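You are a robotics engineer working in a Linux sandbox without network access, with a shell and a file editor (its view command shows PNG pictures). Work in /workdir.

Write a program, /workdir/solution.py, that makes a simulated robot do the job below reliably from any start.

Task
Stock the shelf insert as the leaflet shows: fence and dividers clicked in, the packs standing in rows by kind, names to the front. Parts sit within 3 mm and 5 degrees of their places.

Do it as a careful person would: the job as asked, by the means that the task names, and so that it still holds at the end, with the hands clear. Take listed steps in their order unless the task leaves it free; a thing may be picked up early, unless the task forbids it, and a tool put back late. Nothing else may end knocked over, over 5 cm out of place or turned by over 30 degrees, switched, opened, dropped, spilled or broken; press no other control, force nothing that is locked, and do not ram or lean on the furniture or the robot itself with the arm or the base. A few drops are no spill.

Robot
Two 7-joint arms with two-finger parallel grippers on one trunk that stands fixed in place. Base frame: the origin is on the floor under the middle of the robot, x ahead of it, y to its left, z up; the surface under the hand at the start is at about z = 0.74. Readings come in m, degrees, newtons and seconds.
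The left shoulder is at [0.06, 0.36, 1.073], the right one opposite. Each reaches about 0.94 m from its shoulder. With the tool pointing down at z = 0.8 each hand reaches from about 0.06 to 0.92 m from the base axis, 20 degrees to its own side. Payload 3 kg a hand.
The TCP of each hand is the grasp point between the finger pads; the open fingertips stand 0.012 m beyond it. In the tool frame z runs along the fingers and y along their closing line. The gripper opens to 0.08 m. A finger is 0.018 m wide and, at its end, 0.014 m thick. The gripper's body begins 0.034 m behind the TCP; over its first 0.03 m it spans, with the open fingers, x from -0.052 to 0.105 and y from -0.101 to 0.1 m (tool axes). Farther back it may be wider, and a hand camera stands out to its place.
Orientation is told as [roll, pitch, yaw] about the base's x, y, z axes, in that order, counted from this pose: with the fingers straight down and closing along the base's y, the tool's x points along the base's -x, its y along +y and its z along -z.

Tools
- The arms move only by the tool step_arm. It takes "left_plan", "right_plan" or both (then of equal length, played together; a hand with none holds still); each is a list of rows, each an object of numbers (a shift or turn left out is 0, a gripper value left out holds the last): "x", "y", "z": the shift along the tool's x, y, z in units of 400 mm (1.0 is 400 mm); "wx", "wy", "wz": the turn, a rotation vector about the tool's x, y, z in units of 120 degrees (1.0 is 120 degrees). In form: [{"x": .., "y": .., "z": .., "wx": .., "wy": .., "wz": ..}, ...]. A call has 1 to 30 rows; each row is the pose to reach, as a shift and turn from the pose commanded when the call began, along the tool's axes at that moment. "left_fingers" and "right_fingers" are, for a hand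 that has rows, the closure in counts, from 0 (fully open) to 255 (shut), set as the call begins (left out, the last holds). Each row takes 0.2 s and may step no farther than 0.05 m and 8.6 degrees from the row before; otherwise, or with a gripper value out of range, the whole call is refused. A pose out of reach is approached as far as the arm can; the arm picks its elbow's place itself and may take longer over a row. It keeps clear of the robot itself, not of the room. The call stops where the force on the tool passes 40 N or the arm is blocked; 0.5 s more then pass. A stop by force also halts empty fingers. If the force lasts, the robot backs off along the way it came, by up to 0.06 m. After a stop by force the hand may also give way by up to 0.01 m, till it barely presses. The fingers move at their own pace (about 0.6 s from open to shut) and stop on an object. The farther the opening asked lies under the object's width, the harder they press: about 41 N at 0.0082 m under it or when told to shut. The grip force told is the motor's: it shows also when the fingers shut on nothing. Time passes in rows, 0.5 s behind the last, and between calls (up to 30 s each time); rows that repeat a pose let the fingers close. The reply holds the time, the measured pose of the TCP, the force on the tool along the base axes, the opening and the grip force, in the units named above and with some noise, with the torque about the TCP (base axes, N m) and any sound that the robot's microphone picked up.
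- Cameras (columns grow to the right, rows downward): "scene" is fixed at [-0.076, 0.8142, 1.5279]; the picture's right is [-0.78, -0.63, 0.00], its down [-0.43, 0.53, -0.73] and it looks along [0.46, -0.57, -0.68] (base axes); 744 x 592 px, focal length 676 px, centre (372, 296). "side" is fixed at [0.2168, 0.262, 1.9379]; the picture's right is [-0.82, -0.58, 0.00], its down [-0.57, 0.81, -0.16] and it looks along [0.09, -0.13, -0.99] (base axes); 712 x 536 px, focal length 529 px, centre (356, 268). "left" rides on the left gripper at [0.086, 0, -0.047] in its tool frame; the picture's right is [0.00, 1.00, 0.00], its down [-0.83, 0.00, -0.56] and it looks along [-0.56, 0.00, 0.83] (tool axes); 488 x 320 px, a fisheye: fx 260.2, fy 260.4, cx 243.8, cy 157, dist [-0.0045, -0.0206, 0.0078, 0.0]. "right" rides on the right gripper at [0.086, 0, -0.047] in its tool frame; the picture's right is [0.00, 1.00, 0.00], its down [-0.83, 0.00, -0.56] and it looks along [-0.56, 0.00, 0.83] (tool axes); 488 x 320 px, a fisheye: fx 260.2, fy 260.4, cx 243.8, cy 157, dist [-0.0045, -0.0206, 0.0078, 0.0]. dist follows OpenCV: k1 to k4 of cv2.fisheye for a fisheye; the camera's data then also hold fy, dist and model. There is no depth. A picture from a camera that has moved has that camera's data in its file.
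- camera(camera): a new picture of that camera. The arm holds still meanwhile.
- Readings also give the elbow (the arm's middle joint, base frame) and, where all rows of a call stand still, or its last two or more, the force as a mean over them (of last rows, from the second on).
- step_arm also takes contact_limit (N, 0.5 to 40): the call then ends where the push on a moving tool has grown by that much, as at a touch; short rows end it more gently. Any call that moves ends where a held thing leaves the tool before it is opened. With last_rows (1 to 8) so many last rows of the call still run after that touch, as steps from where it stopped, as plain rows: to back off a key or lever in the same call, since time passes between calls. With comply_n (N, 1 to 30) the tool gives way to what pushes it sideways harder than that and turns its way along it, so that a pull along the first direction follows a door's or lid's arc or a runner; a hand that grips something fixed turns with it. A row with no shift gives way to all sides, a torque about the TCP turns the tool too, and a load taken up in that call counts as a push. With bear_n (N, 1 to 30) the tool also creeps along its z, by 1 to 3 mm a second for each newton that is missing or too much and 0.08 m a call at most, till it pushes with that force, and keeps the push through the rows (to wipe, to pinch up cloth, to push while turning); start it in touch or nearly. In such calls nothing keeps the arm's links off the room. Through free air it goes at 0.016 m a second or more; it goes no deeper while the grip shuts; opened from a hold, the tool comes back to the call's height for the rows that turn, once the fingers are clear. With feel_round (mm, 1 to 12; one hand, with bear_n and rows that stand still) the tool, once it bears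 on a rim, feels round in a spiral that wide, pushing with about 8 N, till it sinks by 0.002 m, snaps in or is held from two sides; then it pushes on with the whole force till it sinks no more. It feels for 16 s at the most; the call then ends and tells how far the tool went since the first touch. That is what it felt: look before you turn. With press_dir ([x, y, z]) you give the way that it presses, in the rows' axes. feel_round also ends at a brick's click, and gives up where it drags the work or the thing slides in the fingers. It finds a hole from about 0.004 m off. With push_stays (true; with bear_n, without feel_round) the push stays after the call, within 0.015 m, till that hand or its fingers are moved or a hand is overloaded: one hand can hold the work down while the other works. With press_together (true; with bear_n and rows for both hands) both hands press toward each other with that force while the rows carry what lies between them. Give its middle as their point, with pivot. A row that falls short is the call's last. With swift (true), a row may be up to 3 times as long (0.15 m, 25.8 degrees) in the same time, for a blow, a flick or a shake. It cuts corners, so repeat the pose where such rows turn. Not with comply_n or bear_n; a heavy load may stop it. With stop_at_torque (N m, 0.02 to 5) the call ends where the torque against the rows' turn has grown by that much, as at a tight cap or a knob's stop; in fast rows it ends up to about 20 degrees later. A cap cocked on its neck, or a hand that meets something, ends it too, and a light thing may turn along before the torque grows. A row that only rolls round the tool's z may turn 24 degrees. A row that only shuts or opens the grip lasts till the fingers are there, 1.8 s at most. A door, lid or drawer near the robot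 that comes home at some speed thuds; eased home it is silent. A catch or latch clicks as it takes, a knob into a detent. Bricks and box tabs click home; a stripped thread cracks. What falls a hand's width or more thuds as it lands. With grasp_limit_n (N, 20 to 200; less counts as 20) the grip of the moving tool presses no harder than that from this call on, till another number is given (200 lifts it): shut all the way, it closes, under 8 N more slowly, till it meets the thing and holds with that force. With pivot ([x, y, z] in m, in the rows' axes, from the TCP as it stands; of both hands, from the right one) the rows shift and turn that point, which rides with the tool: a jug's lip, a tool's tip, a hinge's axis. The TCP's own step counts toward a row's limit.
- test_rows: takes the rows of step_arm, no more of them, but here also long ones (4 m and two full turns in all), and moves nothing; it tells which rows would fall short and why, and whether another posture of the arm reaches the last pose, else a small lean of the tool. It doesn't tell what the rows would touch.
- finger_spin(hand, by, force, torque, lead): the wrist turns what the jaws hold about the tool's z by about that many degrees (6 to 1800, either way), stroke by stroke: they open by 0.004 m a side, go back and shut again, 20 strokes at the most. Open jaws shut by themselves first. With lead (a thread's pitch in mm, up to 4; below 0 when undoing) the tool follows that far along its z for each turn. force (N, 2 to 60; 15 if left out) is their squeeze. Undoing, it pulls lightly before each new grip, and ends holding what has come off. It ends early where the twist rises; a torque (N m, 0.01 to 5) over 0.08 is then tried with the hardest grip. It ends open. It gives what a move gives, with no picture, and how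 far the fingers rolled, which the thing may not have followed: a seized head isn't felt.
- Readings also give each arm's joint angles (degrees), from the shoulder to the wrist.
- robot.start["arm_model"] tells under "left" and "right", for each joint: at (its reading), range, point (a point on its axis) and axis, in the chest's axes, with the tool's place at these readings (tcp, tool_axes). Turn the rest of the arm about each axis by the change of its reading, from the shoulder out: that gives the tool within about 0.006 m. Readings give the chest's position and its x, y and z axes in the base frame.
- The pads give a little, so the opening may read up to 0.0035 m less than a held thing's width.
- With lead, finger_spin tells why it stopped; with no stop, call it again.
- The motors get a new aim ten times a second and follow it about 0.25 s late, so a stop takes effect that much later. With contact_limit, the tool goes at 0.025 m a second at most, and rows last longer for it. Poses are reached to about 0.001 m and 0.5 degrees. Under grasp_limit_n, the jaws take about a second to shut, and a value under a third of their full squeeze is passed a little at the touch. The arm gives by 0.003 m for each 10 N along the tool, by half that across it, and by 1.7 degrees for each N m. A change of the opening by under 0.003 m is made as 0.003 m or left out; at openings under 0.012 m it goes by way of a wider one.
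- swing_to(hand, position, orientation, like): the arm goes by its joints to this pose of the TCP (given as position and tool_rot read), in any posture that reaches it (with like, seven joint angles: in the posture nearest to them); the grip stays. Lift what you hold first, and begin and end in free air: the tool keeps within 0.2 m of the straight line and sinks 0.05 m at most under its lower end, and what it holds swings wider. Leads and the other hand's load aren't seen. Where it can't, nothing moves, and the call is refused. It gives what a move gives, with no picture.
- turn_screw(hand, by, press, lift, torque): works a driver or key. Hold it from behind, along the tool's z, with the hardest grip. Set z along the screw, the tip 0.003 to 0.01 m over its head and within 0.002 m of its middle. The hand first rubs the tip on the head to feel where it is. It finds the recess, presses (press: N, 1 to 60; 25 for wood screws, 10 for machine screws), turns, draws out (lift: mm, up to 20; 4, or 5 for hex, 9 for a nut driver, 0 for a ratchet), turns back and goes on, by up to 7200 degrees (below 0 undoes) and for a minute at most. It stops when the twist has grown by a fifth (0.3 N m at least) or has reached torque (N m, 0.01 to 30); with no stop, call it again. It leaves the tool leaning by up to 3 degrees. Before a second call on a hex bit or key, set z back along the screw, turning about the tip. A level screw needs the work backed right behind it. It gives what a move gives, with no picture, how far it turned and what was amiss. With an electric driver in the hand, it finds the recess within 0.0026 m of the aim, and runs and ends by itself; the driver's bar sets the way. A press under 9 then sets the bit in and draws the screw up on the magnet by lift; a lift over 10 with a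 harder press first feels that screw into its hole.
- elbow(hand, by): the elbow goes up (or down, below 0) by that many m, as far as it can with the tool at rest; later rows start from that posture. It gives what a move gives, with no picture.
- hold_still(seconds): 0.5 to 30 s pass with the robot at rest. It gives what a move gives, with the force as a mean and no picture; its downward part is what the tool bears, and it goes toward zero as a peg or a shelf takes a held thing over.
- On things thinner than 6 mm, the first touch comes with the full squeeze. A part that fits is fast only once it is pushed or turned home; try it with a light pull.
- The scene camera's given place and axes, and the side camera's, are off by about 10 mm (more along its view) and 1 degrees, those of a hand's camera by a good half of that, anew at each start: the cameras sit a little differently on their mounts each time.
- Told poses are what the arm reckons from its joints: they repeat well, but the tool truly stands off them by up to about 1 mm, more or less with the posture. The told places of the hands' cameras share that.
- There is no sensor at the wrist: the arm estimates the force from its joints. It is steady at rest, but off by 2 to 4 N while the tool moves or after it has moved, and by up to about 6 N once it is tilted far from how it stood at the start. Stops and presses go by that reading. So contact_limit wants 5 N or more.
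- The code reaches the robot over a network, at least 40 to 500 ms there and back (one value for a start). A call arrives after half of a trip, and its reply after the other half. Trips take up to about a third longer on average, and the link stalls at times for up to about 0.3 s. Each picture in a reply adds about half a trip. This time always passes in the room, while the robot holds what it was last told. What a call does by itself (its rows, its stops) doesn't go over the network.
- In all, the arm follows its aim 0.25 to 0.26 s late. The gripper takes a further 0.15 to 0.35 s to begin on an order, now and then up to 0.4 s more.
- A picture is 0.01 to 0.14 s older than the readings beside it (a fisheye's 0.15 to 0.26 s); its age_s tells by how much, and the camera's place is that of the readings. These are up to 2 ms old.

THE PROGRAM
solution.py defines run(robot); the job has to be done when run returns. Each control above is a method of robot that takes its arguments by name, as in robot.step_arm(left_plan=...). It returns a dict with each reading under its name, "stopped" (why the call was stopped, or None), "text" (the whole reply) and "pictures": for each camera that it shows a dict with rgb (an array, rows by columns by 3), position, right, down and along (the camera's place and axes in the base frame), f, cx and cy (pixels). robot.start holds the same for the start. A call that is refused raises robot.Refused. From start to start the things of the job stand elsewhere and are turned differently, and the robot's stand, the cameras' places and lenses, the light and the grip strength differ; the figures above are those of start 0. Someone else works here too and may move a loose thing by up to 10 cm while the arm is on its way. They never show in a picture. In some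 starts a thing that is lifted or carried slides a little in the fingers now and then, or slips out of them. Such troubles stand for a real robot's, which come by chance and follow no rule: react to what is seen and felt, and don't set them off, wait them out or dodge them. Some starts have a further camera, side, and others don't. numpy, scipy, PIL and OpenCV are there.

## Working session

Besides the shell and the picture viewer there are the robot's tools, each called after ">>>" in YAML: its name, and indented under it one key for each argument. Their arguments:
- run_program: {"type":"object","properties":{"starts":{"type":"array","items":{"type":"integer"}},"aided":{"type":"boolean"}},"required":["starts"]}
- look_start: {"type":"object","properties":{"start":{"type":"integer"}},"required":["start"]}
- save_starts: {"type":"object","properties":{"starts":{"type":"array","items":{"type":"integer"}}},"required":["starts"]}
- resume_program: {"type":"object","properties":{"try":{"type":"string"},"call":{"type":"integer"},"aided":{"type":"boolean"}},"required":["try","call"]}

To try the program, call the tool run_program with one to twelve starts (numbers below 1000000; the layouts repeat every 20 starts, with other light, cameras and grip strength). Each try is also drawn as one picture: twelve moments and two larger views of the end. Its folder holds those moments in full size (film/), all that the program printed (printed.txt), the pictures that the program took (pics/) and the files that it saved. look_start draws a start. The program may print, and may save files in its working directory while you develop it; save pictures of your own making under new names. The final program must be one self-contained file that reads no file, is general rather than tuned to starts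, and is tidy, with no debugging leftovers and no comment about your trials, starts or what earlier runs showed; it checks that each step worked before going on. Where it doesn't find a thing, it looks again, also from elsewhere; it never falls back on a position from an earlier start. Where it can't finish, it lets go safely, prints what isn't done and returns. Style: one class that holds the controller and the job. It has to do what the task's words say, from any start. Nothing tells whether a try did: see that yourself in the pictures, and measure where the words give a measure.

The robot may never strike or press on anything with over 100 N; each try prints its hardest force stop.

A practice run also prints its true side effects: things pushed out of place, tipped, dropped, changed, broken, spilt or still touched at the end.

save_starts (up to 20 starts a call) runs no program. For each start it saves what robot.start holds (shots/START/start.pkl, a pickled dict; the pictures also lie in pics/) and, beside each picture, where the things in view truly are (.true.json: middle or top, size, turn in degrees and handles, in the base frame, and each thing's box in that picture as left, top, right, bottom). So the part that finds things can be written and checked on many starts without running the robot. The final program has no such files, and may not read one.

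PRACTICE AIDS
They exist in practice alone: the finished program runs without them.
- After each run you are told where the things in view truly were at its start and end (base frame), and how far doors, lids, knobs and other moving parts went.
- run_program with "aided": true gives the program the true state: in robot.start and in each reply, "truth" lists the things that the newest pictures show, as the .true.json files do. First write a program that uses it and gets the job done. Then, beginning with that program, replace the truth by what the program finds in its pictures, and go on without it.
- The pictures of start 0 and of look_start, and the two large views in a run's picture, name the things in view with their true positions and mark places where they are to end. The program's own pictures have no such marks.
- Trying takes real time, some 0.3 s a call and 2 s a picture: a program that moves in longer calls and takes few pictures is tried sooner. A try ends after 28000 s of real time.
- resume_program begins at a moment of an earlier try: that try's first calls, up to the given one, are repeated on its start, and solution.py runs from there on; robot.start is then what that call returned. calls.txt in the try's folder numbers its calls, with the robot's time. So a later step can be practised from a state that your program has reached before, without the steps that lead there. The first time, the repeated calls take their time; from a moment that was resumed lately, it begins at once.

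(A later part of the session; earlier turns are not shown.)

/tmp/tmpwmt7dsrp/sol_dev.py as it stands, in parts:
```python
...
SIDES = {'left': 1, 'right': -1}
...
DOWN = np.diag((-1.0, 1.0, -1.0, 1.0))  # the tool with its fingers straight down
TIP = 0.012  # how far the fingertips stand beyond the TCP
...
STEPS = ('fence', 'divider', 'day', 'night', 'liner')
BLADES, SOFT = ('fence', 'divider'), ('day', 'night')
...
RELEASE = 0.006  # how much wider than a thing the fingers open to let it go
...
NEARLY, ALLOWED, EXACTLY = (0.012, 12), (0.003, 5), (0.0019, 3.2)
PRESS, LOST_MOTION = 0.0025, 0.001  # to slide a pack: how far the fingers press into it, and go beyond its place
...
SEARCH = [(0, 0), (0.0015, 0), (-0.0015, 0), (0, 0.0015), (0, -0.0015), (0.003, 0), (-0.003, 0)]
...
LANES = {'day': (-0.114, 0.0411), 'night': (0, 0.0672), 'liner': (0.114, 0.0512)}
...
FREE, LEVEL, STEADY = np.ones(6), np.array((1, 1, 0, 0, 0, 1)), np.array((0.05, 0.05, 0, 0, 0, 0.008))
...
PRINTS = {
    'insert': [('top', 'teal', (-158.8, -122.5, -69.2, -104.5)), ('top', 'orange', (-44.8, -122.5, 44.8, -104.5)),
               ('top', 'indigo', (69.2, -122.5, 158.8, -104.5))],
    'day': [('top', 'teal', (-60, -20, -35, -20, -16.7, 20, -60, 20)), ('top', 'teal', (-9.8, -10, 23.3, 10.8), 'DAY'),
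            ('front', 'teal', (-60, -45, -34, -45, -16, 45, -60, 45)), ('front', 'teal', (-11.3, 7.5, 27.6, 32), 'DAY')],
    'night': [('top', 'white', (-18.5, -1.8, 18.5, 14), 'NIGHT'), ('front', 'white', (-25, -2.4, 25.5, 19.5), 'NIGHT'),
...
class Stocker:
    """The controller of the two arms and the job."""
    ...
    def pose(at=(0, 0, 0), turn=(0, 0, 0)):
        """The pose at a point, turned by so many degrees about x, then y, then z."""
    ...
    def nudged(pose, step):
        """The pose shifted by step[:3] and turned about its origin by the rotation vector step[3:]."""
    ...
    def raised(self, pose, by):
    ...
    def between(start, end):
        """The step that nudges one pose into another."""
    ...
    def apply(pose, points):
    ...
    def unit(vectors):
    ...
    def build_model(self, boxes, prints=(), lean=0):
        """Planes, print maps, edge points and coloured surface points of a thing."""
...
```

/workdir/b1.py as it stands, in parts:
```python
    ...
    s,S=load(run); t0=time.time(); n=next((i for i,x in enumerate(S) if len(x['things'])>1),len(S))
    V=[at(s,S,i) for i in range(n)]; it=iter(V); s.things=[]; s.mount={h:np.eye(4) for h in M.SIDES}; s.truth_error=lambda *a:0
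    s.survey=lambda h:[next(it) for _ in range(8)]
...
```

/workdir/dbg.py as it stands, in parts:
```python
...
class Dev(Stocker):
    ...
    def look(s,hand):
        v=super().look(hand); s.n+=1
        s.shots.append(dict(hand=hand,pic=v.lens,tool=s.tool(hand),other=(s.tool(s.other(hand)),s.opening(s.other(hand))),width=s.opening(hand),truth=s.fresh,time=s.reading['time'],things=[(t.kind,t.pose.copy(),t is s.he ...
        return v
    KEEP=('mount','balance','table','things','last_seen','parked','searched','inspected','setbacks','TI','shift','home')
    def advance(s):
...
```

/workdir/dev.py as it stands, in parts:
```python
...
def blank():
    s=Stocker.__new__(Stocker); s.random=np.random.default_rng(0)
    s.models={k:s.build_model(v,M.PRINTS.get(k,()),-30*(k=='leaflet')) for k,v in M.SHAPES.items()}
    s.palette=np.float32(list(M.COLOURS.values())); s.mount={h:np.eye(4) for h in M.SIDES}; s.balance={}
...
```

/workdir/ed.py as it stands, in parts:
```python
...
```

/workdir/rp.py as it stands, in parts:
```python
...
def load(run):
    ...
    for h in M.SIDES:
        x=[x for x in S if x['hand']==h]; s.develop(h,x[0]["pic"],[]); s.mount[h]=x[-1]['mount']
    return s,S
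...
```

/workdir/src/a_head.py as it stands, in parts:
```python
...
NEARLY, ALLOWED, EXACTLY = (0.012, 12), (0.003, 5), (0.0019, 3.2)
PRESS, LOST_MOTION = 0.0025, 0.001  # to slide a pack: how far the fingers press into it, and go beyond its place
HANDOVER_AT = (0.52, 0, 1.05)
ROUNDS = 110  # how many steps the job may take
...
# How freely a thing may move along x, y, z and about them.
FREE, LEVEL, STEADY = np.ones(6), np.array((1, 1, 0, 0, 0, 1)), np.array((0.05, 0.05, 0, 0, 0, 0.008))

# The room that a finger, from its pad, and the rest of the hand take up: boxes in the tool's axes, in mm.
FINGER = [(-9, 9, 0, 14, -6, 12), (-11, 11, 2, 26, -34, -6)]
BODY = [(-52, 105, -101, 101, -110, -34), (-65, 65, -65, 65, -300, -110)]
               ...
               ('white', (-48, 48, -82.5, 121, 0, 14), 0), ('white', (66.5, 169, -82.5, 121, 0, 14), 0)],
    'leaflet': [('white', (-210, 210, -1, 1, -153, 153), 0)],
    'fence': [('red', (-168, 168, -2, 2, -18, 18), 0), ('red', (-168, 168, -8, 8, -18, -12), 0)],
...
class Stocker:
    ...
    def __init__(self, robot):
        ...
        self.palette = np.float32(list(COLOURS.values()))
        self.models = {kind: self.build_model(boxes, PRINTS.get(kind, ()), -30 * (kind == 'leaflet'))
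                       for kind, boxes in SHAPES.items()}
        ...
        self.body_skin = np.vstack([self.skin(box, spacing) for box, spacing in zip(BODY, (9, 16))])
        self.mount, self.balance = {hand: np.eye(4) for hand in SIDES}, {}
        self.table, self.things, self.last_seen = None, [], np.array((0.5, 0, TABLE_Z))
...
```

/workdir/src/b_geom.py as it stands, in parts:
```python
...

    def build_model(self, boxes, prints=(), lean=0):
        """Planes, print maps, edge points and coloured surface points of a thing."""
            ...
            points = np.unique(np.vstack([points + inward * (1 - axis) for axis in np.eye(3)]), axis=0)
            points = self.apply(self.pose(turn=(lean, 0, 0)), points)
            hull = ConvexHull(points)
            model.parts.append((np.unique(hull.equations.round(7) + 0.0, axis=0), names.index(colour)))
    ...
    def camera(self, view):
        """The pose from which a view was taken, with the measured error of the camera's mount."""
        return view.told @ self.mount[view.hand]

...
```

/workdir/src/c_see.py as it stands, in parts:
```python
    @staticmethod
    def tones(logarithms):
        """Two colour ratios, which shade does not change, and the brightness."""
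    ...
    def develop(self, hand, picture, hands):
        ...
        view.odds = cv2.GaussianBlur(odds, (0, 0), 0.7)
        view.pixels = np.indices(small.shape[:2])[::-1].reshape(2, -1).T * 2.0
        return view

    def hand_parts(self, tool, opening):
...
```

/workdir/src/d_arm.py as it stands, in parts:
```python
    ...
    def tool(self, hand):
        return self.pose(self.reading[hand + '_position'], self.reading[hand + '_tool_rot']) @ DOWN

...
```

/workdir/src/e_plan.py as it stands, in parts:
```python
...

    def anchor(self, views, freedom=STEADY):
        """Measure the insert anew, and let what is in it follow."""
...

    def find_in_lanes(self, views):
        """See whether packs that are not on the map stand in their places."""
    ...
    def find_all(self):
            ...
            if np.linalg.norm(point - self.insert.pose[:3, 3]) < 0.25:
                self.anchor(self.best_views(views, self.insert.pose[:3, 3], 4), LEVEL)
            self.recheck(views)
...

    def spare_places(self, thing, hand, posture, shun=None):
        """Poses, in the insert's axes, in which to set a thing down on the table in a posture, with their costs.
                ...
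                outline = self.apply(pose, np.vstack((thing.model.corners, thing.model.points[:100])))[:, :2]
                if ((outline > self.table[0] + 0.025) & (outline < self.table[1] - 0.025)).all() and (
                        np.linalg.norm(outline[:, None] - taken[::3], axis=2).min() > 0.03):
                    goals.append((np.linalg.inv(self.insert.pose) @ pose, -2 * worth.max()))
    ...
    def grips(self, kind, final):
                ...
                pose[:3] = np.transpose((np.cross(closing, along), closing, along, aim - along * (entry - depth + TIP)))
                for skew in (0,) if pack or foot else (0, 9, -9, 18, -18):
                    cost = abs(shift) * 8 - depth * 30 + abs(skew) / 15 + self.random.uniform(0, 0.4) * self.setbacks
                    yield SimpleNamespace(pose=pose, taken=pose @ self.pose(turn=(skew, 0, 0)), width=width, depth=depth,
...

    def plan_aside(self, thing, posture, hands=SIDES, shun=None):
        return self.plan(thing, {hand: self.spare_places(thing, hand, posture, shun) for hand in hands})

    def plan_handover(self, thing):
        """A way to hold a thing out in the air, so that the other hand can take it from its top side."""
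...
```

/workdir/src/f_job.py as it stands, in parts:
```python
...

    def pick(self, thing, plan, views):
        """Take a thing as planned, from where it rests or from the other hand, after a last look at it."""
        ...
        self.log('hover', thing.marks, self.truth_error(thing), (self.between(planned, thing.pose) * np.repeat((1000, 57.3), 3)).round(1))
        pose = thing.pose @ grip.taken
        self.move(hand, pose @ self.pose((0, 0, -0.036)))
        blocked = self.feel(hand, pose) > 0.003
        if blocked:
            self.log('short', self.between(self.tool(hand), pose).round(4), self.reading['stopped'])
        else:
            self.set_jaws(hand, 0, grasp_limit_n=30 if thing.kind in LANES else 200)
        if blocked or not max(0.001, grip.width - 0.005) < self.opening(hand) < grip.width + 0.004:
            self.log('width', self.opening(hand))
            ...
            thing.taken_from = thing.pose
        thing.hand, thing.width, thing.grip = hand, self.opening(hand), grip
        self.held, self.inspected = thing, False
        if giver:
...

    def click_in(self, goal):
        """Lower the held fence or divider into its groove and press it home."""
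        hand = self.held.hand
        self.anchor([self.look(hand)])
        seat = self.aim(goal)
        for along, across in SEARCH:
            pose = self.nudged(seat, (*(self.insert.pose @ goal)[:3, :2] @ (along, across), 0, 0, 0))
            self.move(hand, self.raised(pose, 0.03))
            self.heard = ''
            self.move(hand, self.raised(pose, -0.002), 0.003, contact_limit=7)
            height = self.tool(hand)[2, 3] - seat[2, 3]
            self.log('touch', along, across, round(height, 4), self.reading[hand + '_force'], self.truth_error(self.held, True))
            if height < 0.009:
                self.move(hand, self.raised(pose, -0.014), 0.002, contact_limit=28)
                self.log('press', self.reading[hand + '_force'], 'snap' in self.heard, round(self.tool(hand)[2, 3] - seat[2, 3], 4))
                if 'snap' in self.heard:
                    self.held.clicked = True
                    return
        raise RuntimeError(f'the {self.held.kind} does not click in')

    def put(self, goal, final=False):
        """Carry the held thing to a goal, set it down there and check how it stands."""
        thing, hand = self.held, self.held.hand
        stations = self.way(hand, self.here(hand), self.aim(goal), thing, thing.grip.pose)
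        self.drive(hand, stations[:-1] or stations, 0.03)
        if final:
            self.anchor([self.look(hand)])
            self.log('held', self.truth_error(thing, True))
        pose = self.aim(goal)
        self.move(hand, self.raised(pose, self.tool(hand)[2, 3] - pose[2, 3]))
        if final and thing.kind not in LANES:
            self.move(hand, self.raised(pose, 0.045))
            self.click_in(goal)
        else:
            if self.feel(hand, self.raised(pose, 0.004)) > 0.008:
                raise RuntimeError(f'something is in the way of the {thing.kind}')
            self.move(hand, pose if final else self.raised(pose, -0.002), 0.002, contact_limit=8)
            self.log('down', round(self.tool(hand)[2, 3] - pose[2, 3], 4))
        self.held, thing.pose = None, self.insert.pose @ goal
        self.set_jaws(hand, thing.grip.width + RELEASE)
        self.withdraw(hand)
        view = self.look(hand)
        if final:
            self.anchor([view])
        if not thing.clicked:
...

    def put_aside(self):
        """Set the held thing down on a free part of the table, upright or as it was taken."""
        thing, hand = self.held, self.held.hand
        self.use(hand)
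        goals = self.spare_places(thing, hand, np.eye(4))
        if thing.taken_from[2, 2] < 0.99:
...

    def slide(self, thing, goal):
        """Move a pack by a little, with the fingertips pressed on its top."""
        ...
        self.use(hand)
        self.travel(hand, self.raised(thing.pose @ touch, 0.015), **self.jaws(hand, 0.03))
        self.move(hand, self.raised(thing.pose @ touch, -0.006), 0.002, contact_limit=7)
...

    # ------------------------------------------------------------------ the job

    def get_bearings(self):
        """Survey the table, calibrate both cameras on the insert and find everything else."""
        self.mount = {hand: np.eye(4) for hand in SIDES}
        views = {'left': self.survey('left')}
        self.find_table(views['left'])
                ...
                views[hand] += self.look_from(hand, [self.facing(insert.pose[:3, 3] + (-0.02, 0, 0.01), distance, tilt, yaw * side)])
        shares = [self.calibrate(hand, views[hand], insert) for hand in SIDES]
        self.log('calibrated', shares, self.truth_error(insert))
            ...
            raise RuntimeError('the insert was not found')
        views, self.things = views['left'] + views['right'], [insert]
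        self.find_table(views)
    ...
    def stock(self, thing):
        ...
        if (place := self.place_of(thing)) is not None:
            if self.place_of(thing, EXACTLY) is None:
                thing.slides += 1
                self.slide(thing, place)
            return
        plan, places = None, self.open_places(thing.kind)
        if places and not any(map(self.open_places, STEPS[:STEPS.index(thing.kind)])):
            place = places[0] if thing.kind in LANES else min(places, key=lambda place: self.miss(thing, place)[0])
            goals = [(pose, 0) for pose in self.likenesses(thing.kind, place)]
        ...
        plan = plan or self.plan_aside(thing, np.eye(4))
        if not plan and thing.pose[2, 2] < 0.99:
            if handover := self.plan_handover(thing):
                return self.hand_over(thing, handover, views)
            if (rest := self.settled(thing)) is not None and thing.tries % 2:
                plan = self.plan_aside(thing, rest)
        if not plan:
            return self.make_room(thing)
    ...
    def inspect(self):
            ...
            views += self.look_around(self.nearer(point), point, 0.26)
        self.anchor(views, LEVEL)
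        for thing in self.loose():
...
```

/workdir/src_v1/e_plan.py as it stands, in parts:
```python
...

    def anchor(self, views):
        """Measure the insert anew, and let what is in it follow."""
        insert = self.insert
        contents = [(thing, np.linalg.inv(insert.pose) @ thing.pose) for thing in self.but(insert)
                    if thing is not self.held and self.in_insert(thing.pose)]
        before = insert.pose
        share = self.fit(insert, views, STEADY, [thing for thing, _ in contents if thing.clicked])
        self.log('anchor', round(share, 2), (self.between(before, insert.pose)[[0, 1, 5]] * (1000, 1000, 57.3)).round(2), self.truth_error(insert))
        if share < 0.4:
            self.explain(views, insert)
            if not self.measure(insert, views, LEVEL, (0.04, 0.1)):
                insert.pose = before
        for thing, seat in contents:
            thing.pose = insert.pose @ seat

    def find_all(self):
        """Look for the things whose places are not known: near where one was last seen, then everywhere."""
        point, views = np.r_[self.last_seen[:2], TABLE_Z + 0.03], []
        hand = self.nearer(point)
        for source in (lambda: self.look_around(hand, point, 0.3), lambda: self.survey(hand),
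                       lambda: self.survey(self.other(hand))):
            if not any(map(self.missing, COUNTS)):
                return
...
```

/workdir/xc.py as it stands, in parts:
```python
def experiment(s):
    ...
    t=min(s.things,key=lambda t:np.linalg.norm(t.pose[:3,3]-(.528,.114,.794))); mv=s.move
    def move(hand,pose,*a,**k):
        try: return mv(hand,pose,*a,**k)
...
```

View /workdir/v/m.png

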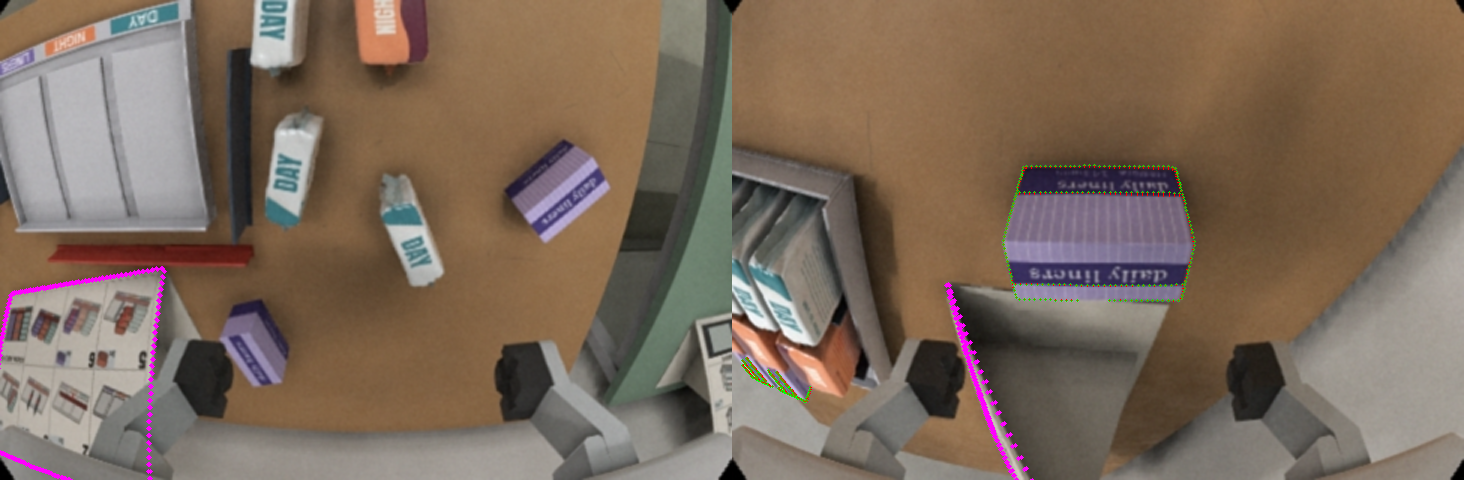

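```bash
cd /workdir && cat > b3.py <<'EOF'
from rp import *
out=[]
for run in sys.argv[1:]:
    s,S=load(run); s.truth_error=lambda *a:0
    V=[at(s,S,i) for i in range(30)]; ins0=[p for k,p,h in S[30]['things'] if k=='insert'][0]; home={}; s.things=[]
    for h in M.SIDES:
        t=s.new_thing('insert',ins0.copy()); s.calibrate(h,[v for v in V if v.hand==h],t); home[h]=t.pose
    TI=true_pose([t for x in S[:30] for t in x['truth'] if t['name']=='shelf insert'][0])
    print(run,[((home[h]-TI)[:2,3]*1000).round(1).tolist() for h in home])
    for i in range(48,len(S)):
        x=S[i]; v=at(s,S,i); h=x['hand']
        if s.held or np.linalg.norm(x['tool'][:2,3]-TI[:2,3])>.2: continue
        ins=s.insert; s.things=[t for t in s.things if t.kind not in M.LANES]
        for t in s.things:
            if t.kind in M.BLADES: t.pose=home[h]@min(s.places(t.kind),key=lambda p:np.linalg.norm((home[h]@p-t.pose)[:3,3])); t.clicked=True
        ins.pose=home[h]; P=[]
        for u in x['truth']:
            if KIND[u['name']] in M.LANES and u['tilt']==0:
                t=s.new_thing(KIND[u['name']],home[h]@np.linalg.inv(TI)@true_pose(u)); s.things.append(t)
                if s.in_insert(t.pose) and abs(t.pose[2,3]-.754-t.model.high[2])<.002: t.pose[2,3]=.754+t.model.high[2]; P.append((t,np.linalg.inv(TI)@true_pose(u)))
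        P=[(t,r) for t,r in P if np.linalg.norm(t.pose[:2,3]-x['tool'][:2,3])<.075]
        if not P: continue
        for t,r in P:
            s.explain([v],t); p0=t.pose; f=s.measure(t,[v]); t.meas=t.pose; t.pose=p0
        sh=s.fit(ins,[v],M.STEADY,[t for t in s.things if t.clicked])
        for t,r in P:
            e=[((np.linalg.inv(I)@t.meas-r)[:2,3]*1000) for I in (home[h],ins.pose)]
            out.append((run,i,t.kind,h,np.linalg.norm(t.pose[:2,3]-x['tool'][:2,3]),x['tool'][2,3],abs(x['tool'][0,0]),sh,*e[0],*e[1],t.marks[-1] if len(t.marks)>6 else 0))
pickle.dump(out,open('/tmp/b3_%s.pkl'%sys.argv[1],'wb'))
EOF
export OMP_NUM_THREADS=1
time (python b3.py 016_start64 016_start73 014_start41 014_start43 015_start42 > /tmp/o1 2>&1 &  python b3.py 016_start68 014_start44 014_start53 014_start55 014_start57 > /tmp/o2 2>&1; wait); cat /tmp/o1 /tmp/o2
cat > b3s.py <<'EOF'
import glob,pickle,numpy as np
np.set_printoptions(precision=2,suppress=True)
O=[o for f in glob.glob('/tmp/b3_*.pkl') for o in pickle.load(open(f,'rb'))]
for k in 'day','night','liner':
  for near in 1,0:
    for side in 0,1:
      E=np.array([o[7:] for o in O if o[2]==k and (o[4]<.02)==near and (o[6]>.7)==side])
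      if len(E)<3: continue
      bad=np.abs(E[:,1:3]).max(1)>4; G=E[~bad]
      print(k,'near' if near else 'nbr ','front' if side else 'side ',len(E),'bad',bad.sum(),'home mean',G[:,1:3].mean(0),'sd',G[:,1:3].std(0),'anch mean',G[:,3:5].mean(0),'sd',G[:,3:5].std(0),'share',np.median(E[:,0]).round(2))
EOF
python b3s.py
```

```text
016_start64 [[0.4, 1.1], [-0.7, -0.4]]
016_start73 [[0.1, -0.3], [-0.2, 0.9]]
014_start41 [[1.5, -0.3], [2.5, -0.6]]
014_start43 [[-0.2, -0.5], [-0.1, -0.5]]
015_start42 [[-0.3, -0.3], [1.1, -0.1]]
016_start68 [[0.3, 0.4], [-0.3, 1.4]]
014_start44 [[-0.4, -0.5], [-0.1, -1.1]]
014_start53 [[-0.0, -0.0], [-0.2, 0.1]]
014_start55 [[0.4, 0.5], [-1.1, 0.7]]
014_start57 [[0.5, 0.6], [-0.2, -0.3]]
day near side  11 bad 0 home mean [-0.27 -0.56] sd [0.38 0.35] anch mean [-0.48 -0.03] sd [0.33 0.58] share 0.84
day near front 27 bad 0 home mean [-0.26 -0.45] sd [0.45 0.67] anch mean [ 0.34 -0.38] sd [0.48 0.4 ] share 0.89
day nbr  side  41 bad 0 home mean [-0.29 -0.62] sd [0.43 0.52] anch mean [-0.73 -0.28] sd [0.58 0.61] share 0.68
day nbr  front 32 bad 0 home mean [-0.24 -0.31] sd [0.42 0.57] anch mean [ 0.3 -0.2] sd [0.44 0.35] share 0.88
night near side  13 bad 0 home mean [-0.18 -0.87] sd [0.65 0.43] anch mean [-0.5 -0.6] sd [0.56 0.54] share 0.65
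night near front 35 bad 0 home mean [ 0.18 -0.81] sd [0.54 0.57] anch mean [ 0.31 -0.54] sd [0.47 0.57] share 0.68
night nbr  side  11 bad 0 home mean [-0.02 -0.47] sd [0.67 0.33] anch mean [-0.03 -0.34] sd [0.6  0.23] share 0.8
night nbr  front 27 bad 0 home mean [ 0.06 -0.5 ] sd [0.36 0.45] anch mean [ 0.16 -0.19] sd [0.43 0.45] share 0.57
liner near side  4 bad 0 home mean [ 0.05 -0.02] sd [0.41 0.32] anch mean [0.3  0.41] sd [0.15 0.21] share 0.86
liner near front 13 bad 0 home mean [-0.31 -0.86] sd [0.81 1.04] anch mean [-0.14 -0.52] sd [0.54 0.81] share 0.67
liner nbr  side  8 bad 0 home mean [-0.1  -0.26] sd [0.95 0.53] anch mean [ 0.13 -0.13] sd [0.35 0.66] share 0.74
liner nbr  front 18 bad 0 home mean [-0.25 -0.61] sd [0.79 1.11] anch mean [-0.17 -0.29] sd [0.51 0.82] share 0.6
real	0m57.677s
user	1m47.894s
sys	0m0.873s
```

```bash
cd /workdir && cat > /tmp/e3.py <<'EOF'
from ed import *
# per-hand frames
sub(A,"self.mount, self.balance = {hand: np.eye(4) for hand in SIDES}, {}","self.mount, self.footing, self.balance = dict.fromkeys(SIDES, np.eye(4)), dict.fromkeys(SIDES, np.eye(4)), {}")
sub(B,'''"""The pose from which a view was taken, with the measured error of the camera's mount."""
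        return view.told @ self.mount[view.hand]''','''"""The pose from which a view was taken, with the measured errors of the arm and of the camera's mount."""
        return self.footing[view.hand] @ view.told @ self.mount[view.hand]''')
sub(D,"return self.pose(self.reading[hand + '_position'], self.reading[hand + '_tool_rot']) @ DOWN","return self.footing[hand] @ self.pose(self.reading[hand + '_position'], self.reading[hand + '_tool_rot']) @ DOWN")
cut(F,"        shares = [self.calibrate","        views, self.things = views['left']",'''        poses = {}
        for hand in SIDES:
            share = self.calibrate(hand, views[hand], insert)
            self.log('calibrated', share, self.truth_error(insert))
            if share < 0.65:
                raise RuntimeError('the insert was not found')
            poses[hand] = insert.pose
        self.footing = {hand: insert.pose @ np.linalg.inv(poses[hand]) for hand in SIDES}
''')
sub(F,"        self.mount = {hand: np.eye(4) for hand in SIDES}\n","        self.mount = dict.fromkeys(SIDES, np.eye(4))\n")
sub('dbg.py',"'shift','home'","'footing'")
sub('dbg.py',"mount=s.mount[hand].copy()","mount=s.mount[hand].copy(),footing=s.footing[hand]")
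sub('rp.py',"s.mount[h]=x[-1]['mount']","s.mount[h]=x[-1]['mount']; s.footing[h]=x[-1].get('footing',np.eye(4))")
sub('b1.py',"s.things=[]; s.mount=","s.things=[]; s.footing=dict.fromkeys(M.SIDES,np.eye(4)); s.mount=")
cut(E,"    def anchor(","    def find_in_lanes(",'''    def anchor(self, views):
        """Measure the insert anew, and let what is in it follow if it has moved."""
        insert, before = self.insert, self.insert.pose
        contents = [(thing, np.linalg.inv(before) @ thing.pose) for thing in self.but(insert)
                    if thing is not self.held and self.in_insert(thing.pose)]
        parts, found = [(thing, seat) for thing, seat in contents if thing.clicked], []

        def settle(pose):
            insert.pose = pose
            for thing, seat in contents:
                thing.pose = pose @ seat

        for shift in (0, 0), *product((-0.012, 0, 0.012), repeat=2):
            settle(before @ self.pose((*shift, 0)))
            found.append((self.fit(insert, views, LEVEL, [thing for thing, _ in parts]), insert.pose))
            if found[-1][0] > 0.7:
                break
        share, pose = max(found, key=lambda pair: pair[0])
        self.log('anchor', len(found), round(share, 2), (self.between(before, pose)[[0, 1, 5]] * (1000, 1000, 57.3)).round(2), self.truth_error(insert))
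        settle(pose if share > 0.7 else before)

''')
sub(E,"self.anchor(self.best_views(views, self.insert.pose[:3, 3], 4), LEVEL)","self.anchor(self.best_views(views, self.insert.pose[:3, 3], 4))")
sub(F,"self.anchor(views, LEVEL)","self.anchor(views)")
sub(A,"FREE, LEVEL, STEADY = np.ones(6), np.array((1, 1, 0, 0, 0, 1)), np.array((0.05, 0.05, 0, 0, 0, 0.008))","FREE, LEVEL = np.ones(6), np.array((1, 1, 0, 0, 0, 1))")
sub(C,"        view.pixels = np.indices(small.shape[:2])[::-1].reshape(2, -1).T * 2.0\n","        view.pixels = np.indices(small.shape[:2])[::-1].reshape(2, -1).T * 2.0\n        view.depth = np.full(small.shape[:2], np.inf)\n")
sub(A,"FINGER = [(-9, 9, 0, 14, -6, 12), (-11, 11, 2, 26, -34, -6)]","FINGER = [(-9, 9, 0, 14.5, 8, 12), (-9, 9, 0, 16.5, 3, 8), (-9, 9, 0, 18.5, -2, 3), (-9, 9, 0, 20, -6, -2),\n          (-11, 11, 2, 26, -34, -6)]")
# leaflet as a wedge
sub(A,"'leaflet': [('white', (-210, 210, -1, 1, -153, 153), 0)],","'leaflet': [('white', (-210, 210, -77, 77, -133, 133), 0)],  # a wedge: its front leans back")
sub(A,"self.build_model(boxes, PRINTS.get(kind, ()), -30 * (kind == 'leaflet'))","self.build_model(boxes, PRINTS.get(kind, ()), kind == 'leaflet')")
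sub(B,"prints=(), lean=0)","prints, wedge)")
sub(B,"            points = self.apply(self.pose(turn=(lean, 0, 0)), points)\n","            points = points[(points[:, 1] > 0) | (points[:, 2] < 0)] if wedge else points\n")
sub(E,"for skew in (0,) if pack or foot else (0, 9, -9, 18, -18):","for skew in (0,) if foot or pack and final else (0, 8, -8, 16, -16):")
sub(E,"abs(skew) / 15 +","abs(skew) / (8 if pack else 15) +")
sub(F,"< self.opening(hand) < grip.width + 0.004:","< self.opening(hand) < grip.width + 0.007:")
# slide
cut(F,"        self.travel(hand, self.raised(thing.pose @ touch, 0.015)","    # ------------------------------------------------------------------ the job",'''        self.travel(hand, self.raised(thing.pose @ touch, 0.012), **self.jaws(hand, 0.03))
        self.move(hand, self.raised(thing.pose @ touch, -0.012), 0.002, contact_limit=7)
        height = self.tool(hand)[2, 3] - (thing.pose @ touch)[2, 3]
        self.log('slide', (step * np.repeat((1000, 57.3), 3)).round(1), round(height, 4), self.reading[hand + '_force'])
        if abs(height) > 0.004:
            self.withdraw(hand)
            raise RuntimeError(f'the top of the {thing.kind} pack is not where it should be')
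        start = self.raised(thing.pose @ touch, height - PRESS)
        end = self.nudged(goal @ touch, (*self.unit(step[:2]) * LOST_MOTION, height - PRESS, 0, 0, 0))
        self.move(hand, start, 0.0012, [end, end, self.raised(end, 0.009)])
        thing.pose = goal
        self.withdraw(hand)
        self.remeasure(thing, [self.look(hand)])
        self.log('SLID', thing.marks, np.round(self.miss(thing, np.linalg.inv(self.insert.pose) @ goal), 4), self.truth_miss(thing, np.linalg.inv(self.insert.pose) @ goal))

''')
cut(D,"    def move(","    @staticmethod\n    def jaws",'''    def move(self, hand, pose, step=0.02, then=(), **options):
        """Go straight to a pose nearby, and then to further ones."""
        return self.drive(hand, [self.station(hand, each, self.here(hand)[5]) for each in (pose, *then)], step, **options)

''')
sub(A,"PRESS, LOST_MOTION = 0.0025,","PRESS, LOST_MOTION = 0.0048,")
# click_in
cut(F,"    def click_in(","    def put(",'''    def click_in(self, goal):
        """Lower the held fence or divider into its groove and press it home.  A divider comes from the front."""
        thing, hand = self.held, self.held.hand
        self.move(hand, self.raised(self.aim(goal), 0.045))
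        self.anchor([self.look(hand)])
        self.log('held', self.truth_error(thing, True))
        seat, forward = self.aim(goal), -self.insert.pose[:3, 1] * 0.004 * (thing.kind == 'divider')
        for along, across in SEARCH:
            pose = self.nudged(seat, (*(self.insert.pose @ goal)[:3, :2] @ (along, across), 0, 0, 0))
            above = self.nudged(pose, (*forward, 0, 0, 0))
            self.move(hand, self.raised(above, 0.038))
            self.heard = ''
            if self.move(hand, self.raised(above, 0.012), 0.004, contact_limit=7):
                self.move(hand, self.raised(pose, 0.011), 0.002)
                self.move(hand, self.raised(pose, -0.002), 0.003, contact_limit=7)
            height = self.tool(hand)[2, 3] - seat[2, 3]
            self.log('touch', along, across, round(height, 4), self.reading[hand + '_force'], self.truth_error(self.held, True))
            if height < 0.009:
                self.move(hand, self.raised(pose, -0.014), 0.002, contact_limit=28)
                self.log('press', self.reading[hand + '_force'], 'snap' in self.heard, round(self.tool(hand)[2, 3] - seat[2, 3], 4))
                if 'snap' in self.heard:
                    thing.clicked = True
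                    return
        raise RuntimeError(f'the {thing.kind} does not click in')

''')
cut(F,"    def put(","    def put_aside(",'''    def put(self, goal, final=False):
        """Carry the held thing to a goal, set it down there and check how it stands."""
        thing, hand, pose = self.held, self.held.hand, self.aim(goal)
        stations = self.way(hand, self.here(hand), pose, thing, thing.grip.pose)
        self.drive(hand, stations[:-1] or stations, 0.03)
        if final and thing.kind in BLADES:
            self.click_in(goal)
        else:
            if self.feel(hand, self.raised(pose, 0.004)) > 0.008:
                self.last_seen, self.searched = pose[:3, 3], False
                raise RuntimeError(f'something is in the way of the {thing.kind}')
            self.move(hand, pose if final else self.raised(pose, -0.002), 0.002, contact_limit=8)
            self.log('down', round(self.tool(hand)[2, 3] - pose[2, 3], 4))
        self.held, thing.pose = None, self.insert.pose @ goal
        self.set_jaws(hand, thing.grip.width + RELEASE)
        self.withdraw(hand)
        view = self.look(hand)
        if thing.clicked:
            self.anchor([view])
        else:
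            self.remeasure(thing, [view])
        self.log('PUT', thing.kind, thing.marks, np.round(self.miss(thing, goal), 4), self.truth_error(thing, True), self.truth_miss(thing, goal))

''')
sub(F,"""        self.use(hand)
        goals = self.spare_places(thing, hand, np.eye(4))""","""        self.use(hand)
        goals = self.spare_places(thing, hand, np.eye(4))""")
cut(F,"        plan, places = None, self.open_places(thing.kind)","        if not plan and thing.pose[2, 2] < 0.99:",'''        plan = self.plan_final(thing) or self.plan_aside(thing, np.eye(4))
        if not plan:
            for hand in SIDES:
                self.park(hand)
            plan = self.plan_final(thing) or self.plan_aside(thing, np.eye(4))
''')
sub(E,"    def plan_aside(",'''    def plan_final(self, thing):
        """A way to take a thing straight to its place, if its turn has come."""
        places = self.open_places(thing.kind)
        if not places or any(map(self.open_places, STEPS[:STEPS.index(thing.kind)])):
            return None
        place = places[0] if thing.kind in LANES else min(places, key=lambda place: self.miss(thing, place)[0])
        return self.plan(thing, dict.fromkeys(SIDES, [(pose, 0) for pose in self.likenesses(thing.kind, place)]), True)

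    def plan_aside(''')
sub('dev.py',"M.PRINTS.get(k,()),-30*(k=='leaflet'))","M.PRINTS.get(k,()),k=='leaflet')")
EOF
PYTHONPATH=. python /tmp/e3.py && ./mk.sh && cat kin.py | head -40; cat tp.py | head -50
```

```text
import numpy as np,pickle
from scipy.spatial.transform import Rotation as Rot
from base import rpy
class K:
    def __init__(s,m,chest):
        s.at=np.radians(m['at']); s.lo,s.hi=np.radians(m['range']).T; s.P=np.array(m['point'])+chest; s.A=np.array(m['axis']); s.A/=np.linalg.norm(s.A,axis=1,keepdims=True)
        s.tcp=np.array(m['tcp'])+chest; s.R=np.array(m['tool_axes']).T
    def fk(s,q):
        R=np.eye(3);t=np.zeros(3);P=[];A=[]
        Rs=Rot.from_rotvec(s.A*(q-s.at)[:,None]).as_matrix()
        for i in range(7):
            P.append(R@s.P[i]+t);A.append(R@s.A[i]); t=t+R@(s.P[i]-Rs[i]@s.P[i]); R=R@Rs[i]
        return R@s.tcp+t,R@s.R,np.array(P),np.array(A)
    def ik(s,p,R,q,n=60,g=0.0):
        q=q.copy()
        for it in range(n):
            x,Q,P,A=s.fk(q); e=np.r_[p-x,0.3*Rot.from_matrix(R@Q.T).as_rotvec()]
            J=np.vstack([np.cross(A,x-P).T,0.3*A.T]); Ji=J.T@np.linalg.inv(J@J.T+1e-4*np.eye(6))
            dq=Ji@e
            if g and it<n-8:
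                gr=np.exp(-(q-s.lo)/.15)-np.exp(-(s.hi-q)/.15); dq+=(np.eye(7)-Ji@J)@gr*g
            q=np.clip(q+dq*min(1,.3/(abs(dq).max()+1e-9)),s.lo,s.hi)
        return q,np.linalg.norm(e)
if __name__=='__main__':
    d=pickle.load(open('shots/8/start.pkl','rb')); k=K(d['arm_model']['right'],np.array(d['chest position']))
    rng=np.random.default_rng(0)
    for p,yaw in(([0.273,-0.413,0.805],91),([0.323,-0.335,0.81],6)):
      for tilt in(0,15,-15,30,-30):
        R=rpy(0,tilt,yaw); sol=[]
        for i in range(14):
            q,e=k.ik(np.array(p),R,np.radians([0,-20,0,150,0,50,-yaw])+rng.normal(0,.6,7)*[1,.3,1,.1,1.5,.3,1],g=.5)
            if e<1e-3: sol.append((np.degrees(min((q-k.lo).min(),(k.hi-q).min())).round(0),np.degrees(q).round(0).tolist(),k.fk(q)[2][3].round(2).tolist()))
        sol.sort(reverse=True); print(p,tilt)
        for x in sol[:1]+sol[len(sol)//2:len(sol)//2+1]: print('   ',*x)
from dev import *
import traceback
LAY=pickle.load(open('lay.pkl','rb'))
class R:
    Refused=ValueError
    start={h+k:v for h,sg in M.SIDES.items() for k,v in(('_position',[.38,.5*sg,1.2]),('_tool_rot',[0,0,0]),('_joint angles',[0,0,0,0,0,0,-20]),('_width',.08))}
    def test_rows(s,**k): return dict(text='every row is in reach')
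def world(n):
    s=Stocker(R()); s.use=lambda h:None; s.log=lambda *a:L.append(a); s.table=np.array([[.25,-.7],[1,.7]])
    s.things=[thing(s,t) for t in LAY[n]]
    if s.missing('insert'): return None
    return s
if __name__=='__main__':
  for n in range(20):
    L=[]; s=world(n); t0=time.time()
    if not s: continue
    out=[]
    for kind in M.STEPS:
        for pl in s.places(kind):
            loose=[t for t in s.things if t.kind==kind and not getattr(t,'done',0)]
            if not loose: continue
            first=(s.insert.pose@pl)[:3,3]
            t=min(loose,key=lambda t:(s.nearer(t.pose[:3,3])==s.nearer(first) and kind in M.LANES,np.linalg.norm(t.pose[:3,3]-first)))
            for k in range(4):
                g=[(p,0) for p in s.likenesses(kind,pl)]
                p=s.plan(t,{h:g for h in M.SIDES},True) or s.plan(t,{h:s.spare_places(t,h) for h in M.SIDES},False)
                if not p: out.append(f'{kind} NOPLAN'); break
                if not p.final or L[-1][2]>.9: out.append(f'{kind} {t.pose[:2,3].round(2)} {p.hand} final={p.final} c={L[-1][2]} ax{p.grip.axis} {L[-1][6]}>{L[-1][8]}')
                t.pose=s.insert.pose@p.goal
                if p.final: break
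            t.done=1; t.pose=s.insert.pose@pl
    print(n,round(time.time()-t0,1),*out,sep='\n   ')
```

```bash
cd /workdir && cat > tp.py <<'EOF'
from dev import *
LAY=pickle.load(open('lay.pkl','rb'))
class R:
    Refused=ValueError
    start={h+k:v for h,sg in M.SIDES.items() for k,v in(('_position',[.38,.5*sg,1.2]),('_tool_rot',[0,0,0]),('_joint angles',[0,0,0,0,0,0,-20]),('_width',.08))}
    def test_rows(s,**k): return dict(text='every row is in reach')
def world(n,L):
    s=Stocker(R()); s.use=lambda h:None; s.log=lambda *a:L.append(a); s.table=np.array([[.25,-.7],[1,.7]])
    s.things=[s.new_thing(KIND[t['name']],true_pose(t)) for t in LAY[n]]
    for t in s.things:
        if t.kind=='leaflet': t.pose=t.pose@s.pose((0,.02,0))
    if not any(t.kind=='insert' for t in s.things): return None
    s.table[:,1]+=s.insert.pose[1,3]
    return s
if __name__=='__main__':
  for n in map(int,sys.argv[1:]):
    L=[]; s=world(n,L); t0=time.time()
    if not s: print(n,'no insert'); continue
    out=[]; leans=[]
    for k in range(30):
        t=s.next_thing()
        if not t: break
        t.tries+=1; p=s.plan_final(t) or s.plan_aside(t,np.eye(4))
        if not p:
            out.append(f'{t.kind} {t.pose[:2,3].round(2)} NOPLAN')
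            if t.pose[2,2]<.99:
                h=s.plan_handover(t); out.append(str(L[-1]))
            if t.tries>1 or t.pose[2,2]<.99: t.pose=s.insert.pose@s.open_places(t.kind)[0]; t.clicked=t.kind in M.BLADES
            continue
        a=L[-1]
        if p.final and t.kind in M.LANES: leans.append(f'{np.degrees(np.arcsin(a[8][0][0])):.0f}/{a[5]*1000:.0f}')
        if not p.final or a[2]>1.2: out.append(f'{t.kind} {t.pose[:2,3].round(2)} {p.hand} final={p.final} c={a[2]} {a[7]}>{a[8][0]}')
        t.pose=s.insert.pose@p.goal; t.clicked=p.final and t.kind in M.BLADES
    print(n,round(time.time()-t0,1),len(s.things),' '.join(leans) if n<2 else '',*out,sep='\n   ' if out else ' ')
EOF
export OMP_NUM_THREADS=1; (python tp.py 0 1 2 3 4 5 6 7 8 9 >/tmp/o1 2>&1 & python tp.py 10 11 12 13 14 15 16 17 18 19 > /tmp/o2 2>&1; wait); cat /tmp/o1 /tmp/o2 | awk '{ if ($0 ~ /^   [0-9.]+$/ || $0 ~ /^ *$/) printf " %s",$1; else printf "\n%s",$0 }' | cut -c1-260
```

```text
0 4.2 17
   0/20 -12/20 -12/20 -12/20 -9/10 0/20 -8/20 -8/20 0/20 -12/15 -12/15 -10/10
   divider [0.44 0.27] NOPLAN
   ('no handover', 0)
1 2.4 17 0/20 -12/20 -12/20 -12/20 -9/10 0/20 -8/20 -8/20 0/20 -12/15 -12/15 -10/10
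2 2.9 16 
3 2.5 16 
4 2.3 16 
5 no insert
6 2.4 16 
7 2.4 17 
8 2.3 17 
9 2.2 16 
10 2.6 17 
   liner [ 0.29 -0.47] right final=True c=1.84 [ 0.01  0.21 -0.98]>[-0.203 -0.208 -0.957]
11 5.3 17 
   liner [ 0.79 -0.25] right final=False c=0.3 [ 0.24 -0.1  -0.97]>[ 0.129  0.224 -0.966]
12 no insert
13 2.4 16 
14 no insert
15 no insert
16 2.5 17 
   liner [0.48 0.45] left final=True c=2.03 [ 0.17 -0.12 -0.98]>[-0.17  -0.208 -0.963]
17 no insert
18 2.2 16 
   day [ 0.74 -0.24] right final=True c=2.4 [-0.2   0.05 -0.98]>[-0.17   0.208 -0.963]
19 2.2 16 
```

```bash
cd /workdir && cat > t9.py <<'EOF'
from tp import *
np.set_printoptions(precision=3,suppress=True)
L=[]; s=world(0,L); t=[t for t in s.things if t.kind=='divider' and t.pose[2,2]<.9][0]
print([u for u in LAY[0] if 'divider' in u['name']]); print(t.pose); print(s.settled(t))
t.pose=s.settled(t)
G=list(s.grips('divider',False)); import collections; C=collections.Counter()
for g in G:
    for h in M.SIDES:
        e=s.effort(h,t.pose@g.taken)
        if e<np.inf:
            a=s.room([t.pose @ g.taken], s.body_skin, [t]) > 0.003; b=s.room([t.pose @ g.pose], s.hand_points(g.width + 0.002)[0], [t]) > 0
            C[h,g.width,a,b,s.may_take(h,t,g)]+=1
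print(C)
print(s.plan_aside(t,np.eye(4)), s.plan_handover(t),L[-1])
EOF
python t9.py
```

```text
[{'name': 'lane divider', 'centre': [0.445, 0.267, 0.745], 'size': [0.016, 0.201, 0.052], 'yaw': 94.0, 'tilt': 97, 'foot_top_z': [0.734, 0.757], 'box': [179, -61, 248, 87]}, {'name': 'lane divider', 'centre': [0.446, -0.178, 0.766], 'size': [0.016, 0.201, 0.052], 'yaw': -86.0, 'tilt': 0, 'foot_top_z': [0.74, 0.792], 'box': [-43, -19, 45, 125]}]
[[-0.998 -0.009 -0.069  0.445]
 [-0.07   0.122  0.99   0.267]
 [-0.     0.993 -0.122  0.745]
 [ 0.     0.     0.     1.   ]]
[[-0.998 -0.009 -0.069  0.445]
 [-0.07   0.129  0.989  0.267]
 [ 0.     0.992 -0.129  0.745]
 [ 0.     0.     0.     1.   ]]
Counter({('left', 0.004, np.False_, np.False_, False): 360, ('right', 0.004, np.False_, np.False_, False): 300, ('left', 0.006, np.False_, np.False_, False): 60, ('right', 0.006, np.False_, np.False_, False): 39, ('left', 0.006, np.True_, np.False_, False): 28, ('right', 0.006, np.True_, np.False_, False): 23, ('left', 0.006, np.True_, np.True_, False): 10, ('right', 0.006, np.True_, np.True_, False): 10})
None None ('no handover', 0)
```

```bash
cd /workdir && cat > /tmp/e4.py <<'EOF'
from ed import *
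cut(F,"    def slide(","    # ------------------------------------------------------------------ the job",'''    def slide(self, thing, plan):
        """Move a thing over what it rests on, with the fingertips pressed on it."""
        hand, way = plan.hand, self.between(plan.start, plan.end)
        thing.slides += 1
        self.travel(hand, self.raised(plan.start, 0.012), **self.jaws(hand, SLIDING_GAP))
        self.move(hand, self.raised(plan.start, -0.012), 0.002, contact_limit=7)
        height = self.tool(hand)[2, 3] - plan.start[2, 3]
        self.log('slide', (way * np.repeat((1000, 57.3), 3)).round(1), round(height, 4), self.reading[hand + '_force'])
        if abs(height) > 0.005:
            self.withdraw(hand)
            raise RuntimeError(f'the {thing.kind} does not lie as it seemed to')
        end = self.nudged(plan.end, (*self.unit(way[:2]) * LOST_MOTION, height - PRESS, 0, 0, 0))
        self.move(hand, self.raised(plan.start, height - PRESS), max(0.0012, np.linalg.norm(way[:2]) / 12),
                  [end, end, self.raised(end, 0.009)])
        thing.pose = plan.end @ np.linalg.inv(plan.start) @ thing.pose
        self.withdraw(hand)
        self.remeasure(thing, [self.look(hand)])
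        self.log('SLID', thing.marks, self.truth_error(thing), *([np.round(self.miss(thing, place), 4), self.truth_miss(thing, place)] if (place := self.place_of(thing)) is not None else []))

''')
sub(A,"HANDOVER_AT =","SLIDING_GAP = 0.03  # how far apart the fingers are then\nHANDOVER_AT =")
sub(E,"    def plan_handover(",'''    def plan_slide(self, thing, goal):
        """A way to press two fingertips on a thing, behind its middle if it is tall, and to slide it to a goal."""
        length = thing.pose[:2, 0 if abs(thing.pose[2, 0]) < 0.8 else 2]
        frame = self.pose(thing.pose[:3, 3], (0, 0, np.degrees(np.arctan2(length[1], length[0]))))
        trailing = -0.006 * np.clip((goal - thing.pose)[:3, 3] @ frame[:3, 1] / 0.002, -1, 1) * (thing.kind in LANES)
        above = (frame @ self.pose((0, trailing, 0.1)))[:3, 3]
        top = 0.1 - self.trace(above, np.array([(0, 0, -1.0)]), [thing])[0][0]
        starts = [frame @ self.pose((0, trailing, top + TIP), (0, 0, turn)) @ DOWN for turn in (90, -90)]
        nearer = self.nearer(above)
        for hand, start in sorted(product(SIDES, starts), key=lambda pair: self.effort(*pair) + (pair[0] != nearer)):
            end = goal @ np.linalg.inv(thing.pose) @ start
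            poses = [self.nudged(start, self.between(start, end) * share) for share in (0, 0.5, 1)]
            if self.effort(hand, start) < np.inf and all(self.hand_fits(pose, SLIDING_GAP, self.but(thing)) for pose in poses):
                self.use(hand)
                stations = self.way(hand, self.here(hand), start)
                if self.reaches(hand, stations + [self.station(hand, end, stations[-1][5])]):
                    return SimpleNamespace(hand=hand, start=start, end=end)
        return None

    def plan_drag(self, thing):
        """A way to slide a lying thing to where there is room for the fingers around it."""
        others, skin = self.but(thing), np.vstack((thing.model.corners, thing.model.points[:500]))
        grips = [grip for grip in self.grips(thing.kind, False) if (thing.pose @ grip.taken)[2, 2] < -0.9
                 and self.pick_opening(thing, grip, [])]
        points = skin[self.apply(thing.pose, skin)[:, 2] > self.apply(thing.pose, skin)[:, 2].min() + 0.003]
        squeeze = min(self.room([thing.pose], points, others), 0.002) - 0.001
        for distance, turn, bearing in product((0.012, 0.025, 0.04, 0.06, 0.09), (0, 0.3, -0.3), np.radians(range(0, 360, 30))):
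            step = np.array((distance * np.cos(bearing), distance * np.sin(bearing), 0, 0, 0, turn))
            poses = [self.nudged(thing.pose, step * share) for share in (0.2, 0.4, 0.6, 0.8, 1)]
            if (self.on_table(thing, poses[-1]) and self.room(poses, points, others) > squeeze
                    and any(self.hand_fits(poses[-1] @ grip.taken, grip.width + 0.024, others) for grip in grips)
                    and (plan := self.plan_slide(thing, poses[-1]))):
                return plan
        return None

    def plan_handover(''')
sub(E,"    def spare_places(",'''    def on_table(self, thing, pose):
        outline = self.apply(pose, thing.model.corners)[:, :2]
        return ((outline > self.table[0] + 0.025) & (outline < self.table[1] - 0.025)).all()

    def spare_places(''')
sub(E,'''                if ((outline > self.table[0] + 0.025) & (outline < self.table[1] - 0.025)).all() and (
                        np.linalg.norm(outline[:, None] - taken[::3], axis=2).min() > 0.03):''','''                if self.on_table(thing, pose) and np.linalg.norm(outline[:, None] - taken[::3], axis=2).min() > 0.03:''')
sub(F,'''            if self.place_of(thing, EXACTLY) is None:
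                thing.slides += 1
                self.slide(thing, place)
            return
''','''            if self.place_of(thing, EXACTLY) is None:
                if not (plan := self.plan_slide(thing, self.insert.pose @ place)):
                    thing.slides += 1
                    raise RuntimeError(f'there is no room to set the {thing.kind} right')
                self.slide(thing, plan)
            return
''')
sub(F,'''            if (rest := self.settled(thing)) is not None and thing.tries % 2:
                plan = self.plan_aside(thing, rest)
''','''            if (rest := self.settled(thing)) is not None:
                plan = self.plan_aside(thing, rest)
                if not plan and (drag := self.plan_drag(thing)):
                    thing.slides = 0
                    return self.slide(thing, drag)
''')
sub(F,'''        pose = thing.pose @ grip.taken
        self.move(hand, pose @ self.pose((0, 0, -0.036)))
        blocked = self.feel(hand, pose) > 0.003
        if blocked:
            self.log('short', self.between(self.tool(hand), pose).round(4), self.reading['stopped'])
        else:
            self.set_jaws''','''        blocked = not self.enclose(hand, thing.pose @ grip.taken, opening < grip.width + 0.004)
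        if not blocked:
            self.set_jaws''')
sub(F,"    def pick(",'''    def enclose(self, hand, pose, tight):
        """Bring the open fingers around a thing.  If they are hardly wider than it, they feel for it from above."""
        for shift in (0, 0.0008, -0.0008, 0.0016, -0.0016, 0.0024, -0.0024) if tight else (0,):
            aim = pose @ self.pose((0, shift, 0))
            self.move(hand, self.raised(aim, 0.034) if tight else aim @ self.pose((0, 0, -0.036)))
            if self.feel(hand, aim) < 0.003:
                return True
            self.log('short', shift, self.between(self.tool(hand), pose)[:3].round(4), self.reading[hand + '_force'], self.reading[hand + '_moment'])
        return False

    def pick(''')
sub(F,"        thing.hand, thing.width, thing.grip = hand, self.opening(hand), grip\n","        self.log('took', self.opening(hand))\n        thing.hand, thing.width, thing.grip, thing.slides = hand, self.opening(hand), grip, 0\n")
sub(F,"""                    thing.slides = 0
                    return self.slide""","""                    return self.slide""")
EOF
PYTHONPATH=. python /tmp/e4.py && cat > t9.py <<'EOF'
from tp import *
np.set_printoptions(precision=3,suppress=True)
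L=[]; s=world(0,L); t=[t for t in s.things if t.kind=='divider' and t.pose[2,2]<.9][0]
t.pose=s.settled(t); t0=time.time()
p=s.plan_drag(t); print(time.time()-t0, p and (p.hand,s.between(p.start,p.end),p.start))
t.pose=p.end@np.linalg.inv(p.start)@t.pose
print(s.plan_aside(t,np.eye(4)), bool(s.plan_handover(t)),L[-1],time.time()-t0)
print(bool(s.plan_aside(t,t.pose)),L[-1])
for kind in 'day','night','liner','fence':
  for roll,yaw in (90,0),(-90,50),(90,90):
    s=world(1,L); s.things=[u for u in s.things if u.kind in('insert','leaflet')]
    t=s.new_thing(kind,s.pose((.5,.45,.74+s.models[kind].high[1]-.003*(kind=='fence')),(roll,0,yaw))); t.pose=s.settled(t); s.things.append(t); t0=time.time()
    print(kind,bool(s.plan_aside(t,np.eye(4))),bool(s.plan_handover(t)),*L[-1],round(time.time()-t0))
EOF
python t9.py | tr -d '\n' | sed 's/\(day\|night\|liner\|fence\) /\n\1 /g' | tr -s ' '
```

```text
2.1789133548736572 NoneTraceback (most recent call last):
  File "/workdir/t9.py", line 6, in <module>
    t.pose=p.end@np.linalg.inv(p.start)@t.pose
           ^^^^^
AttributeError: 'NoneType' object has no attribute 'end'
```

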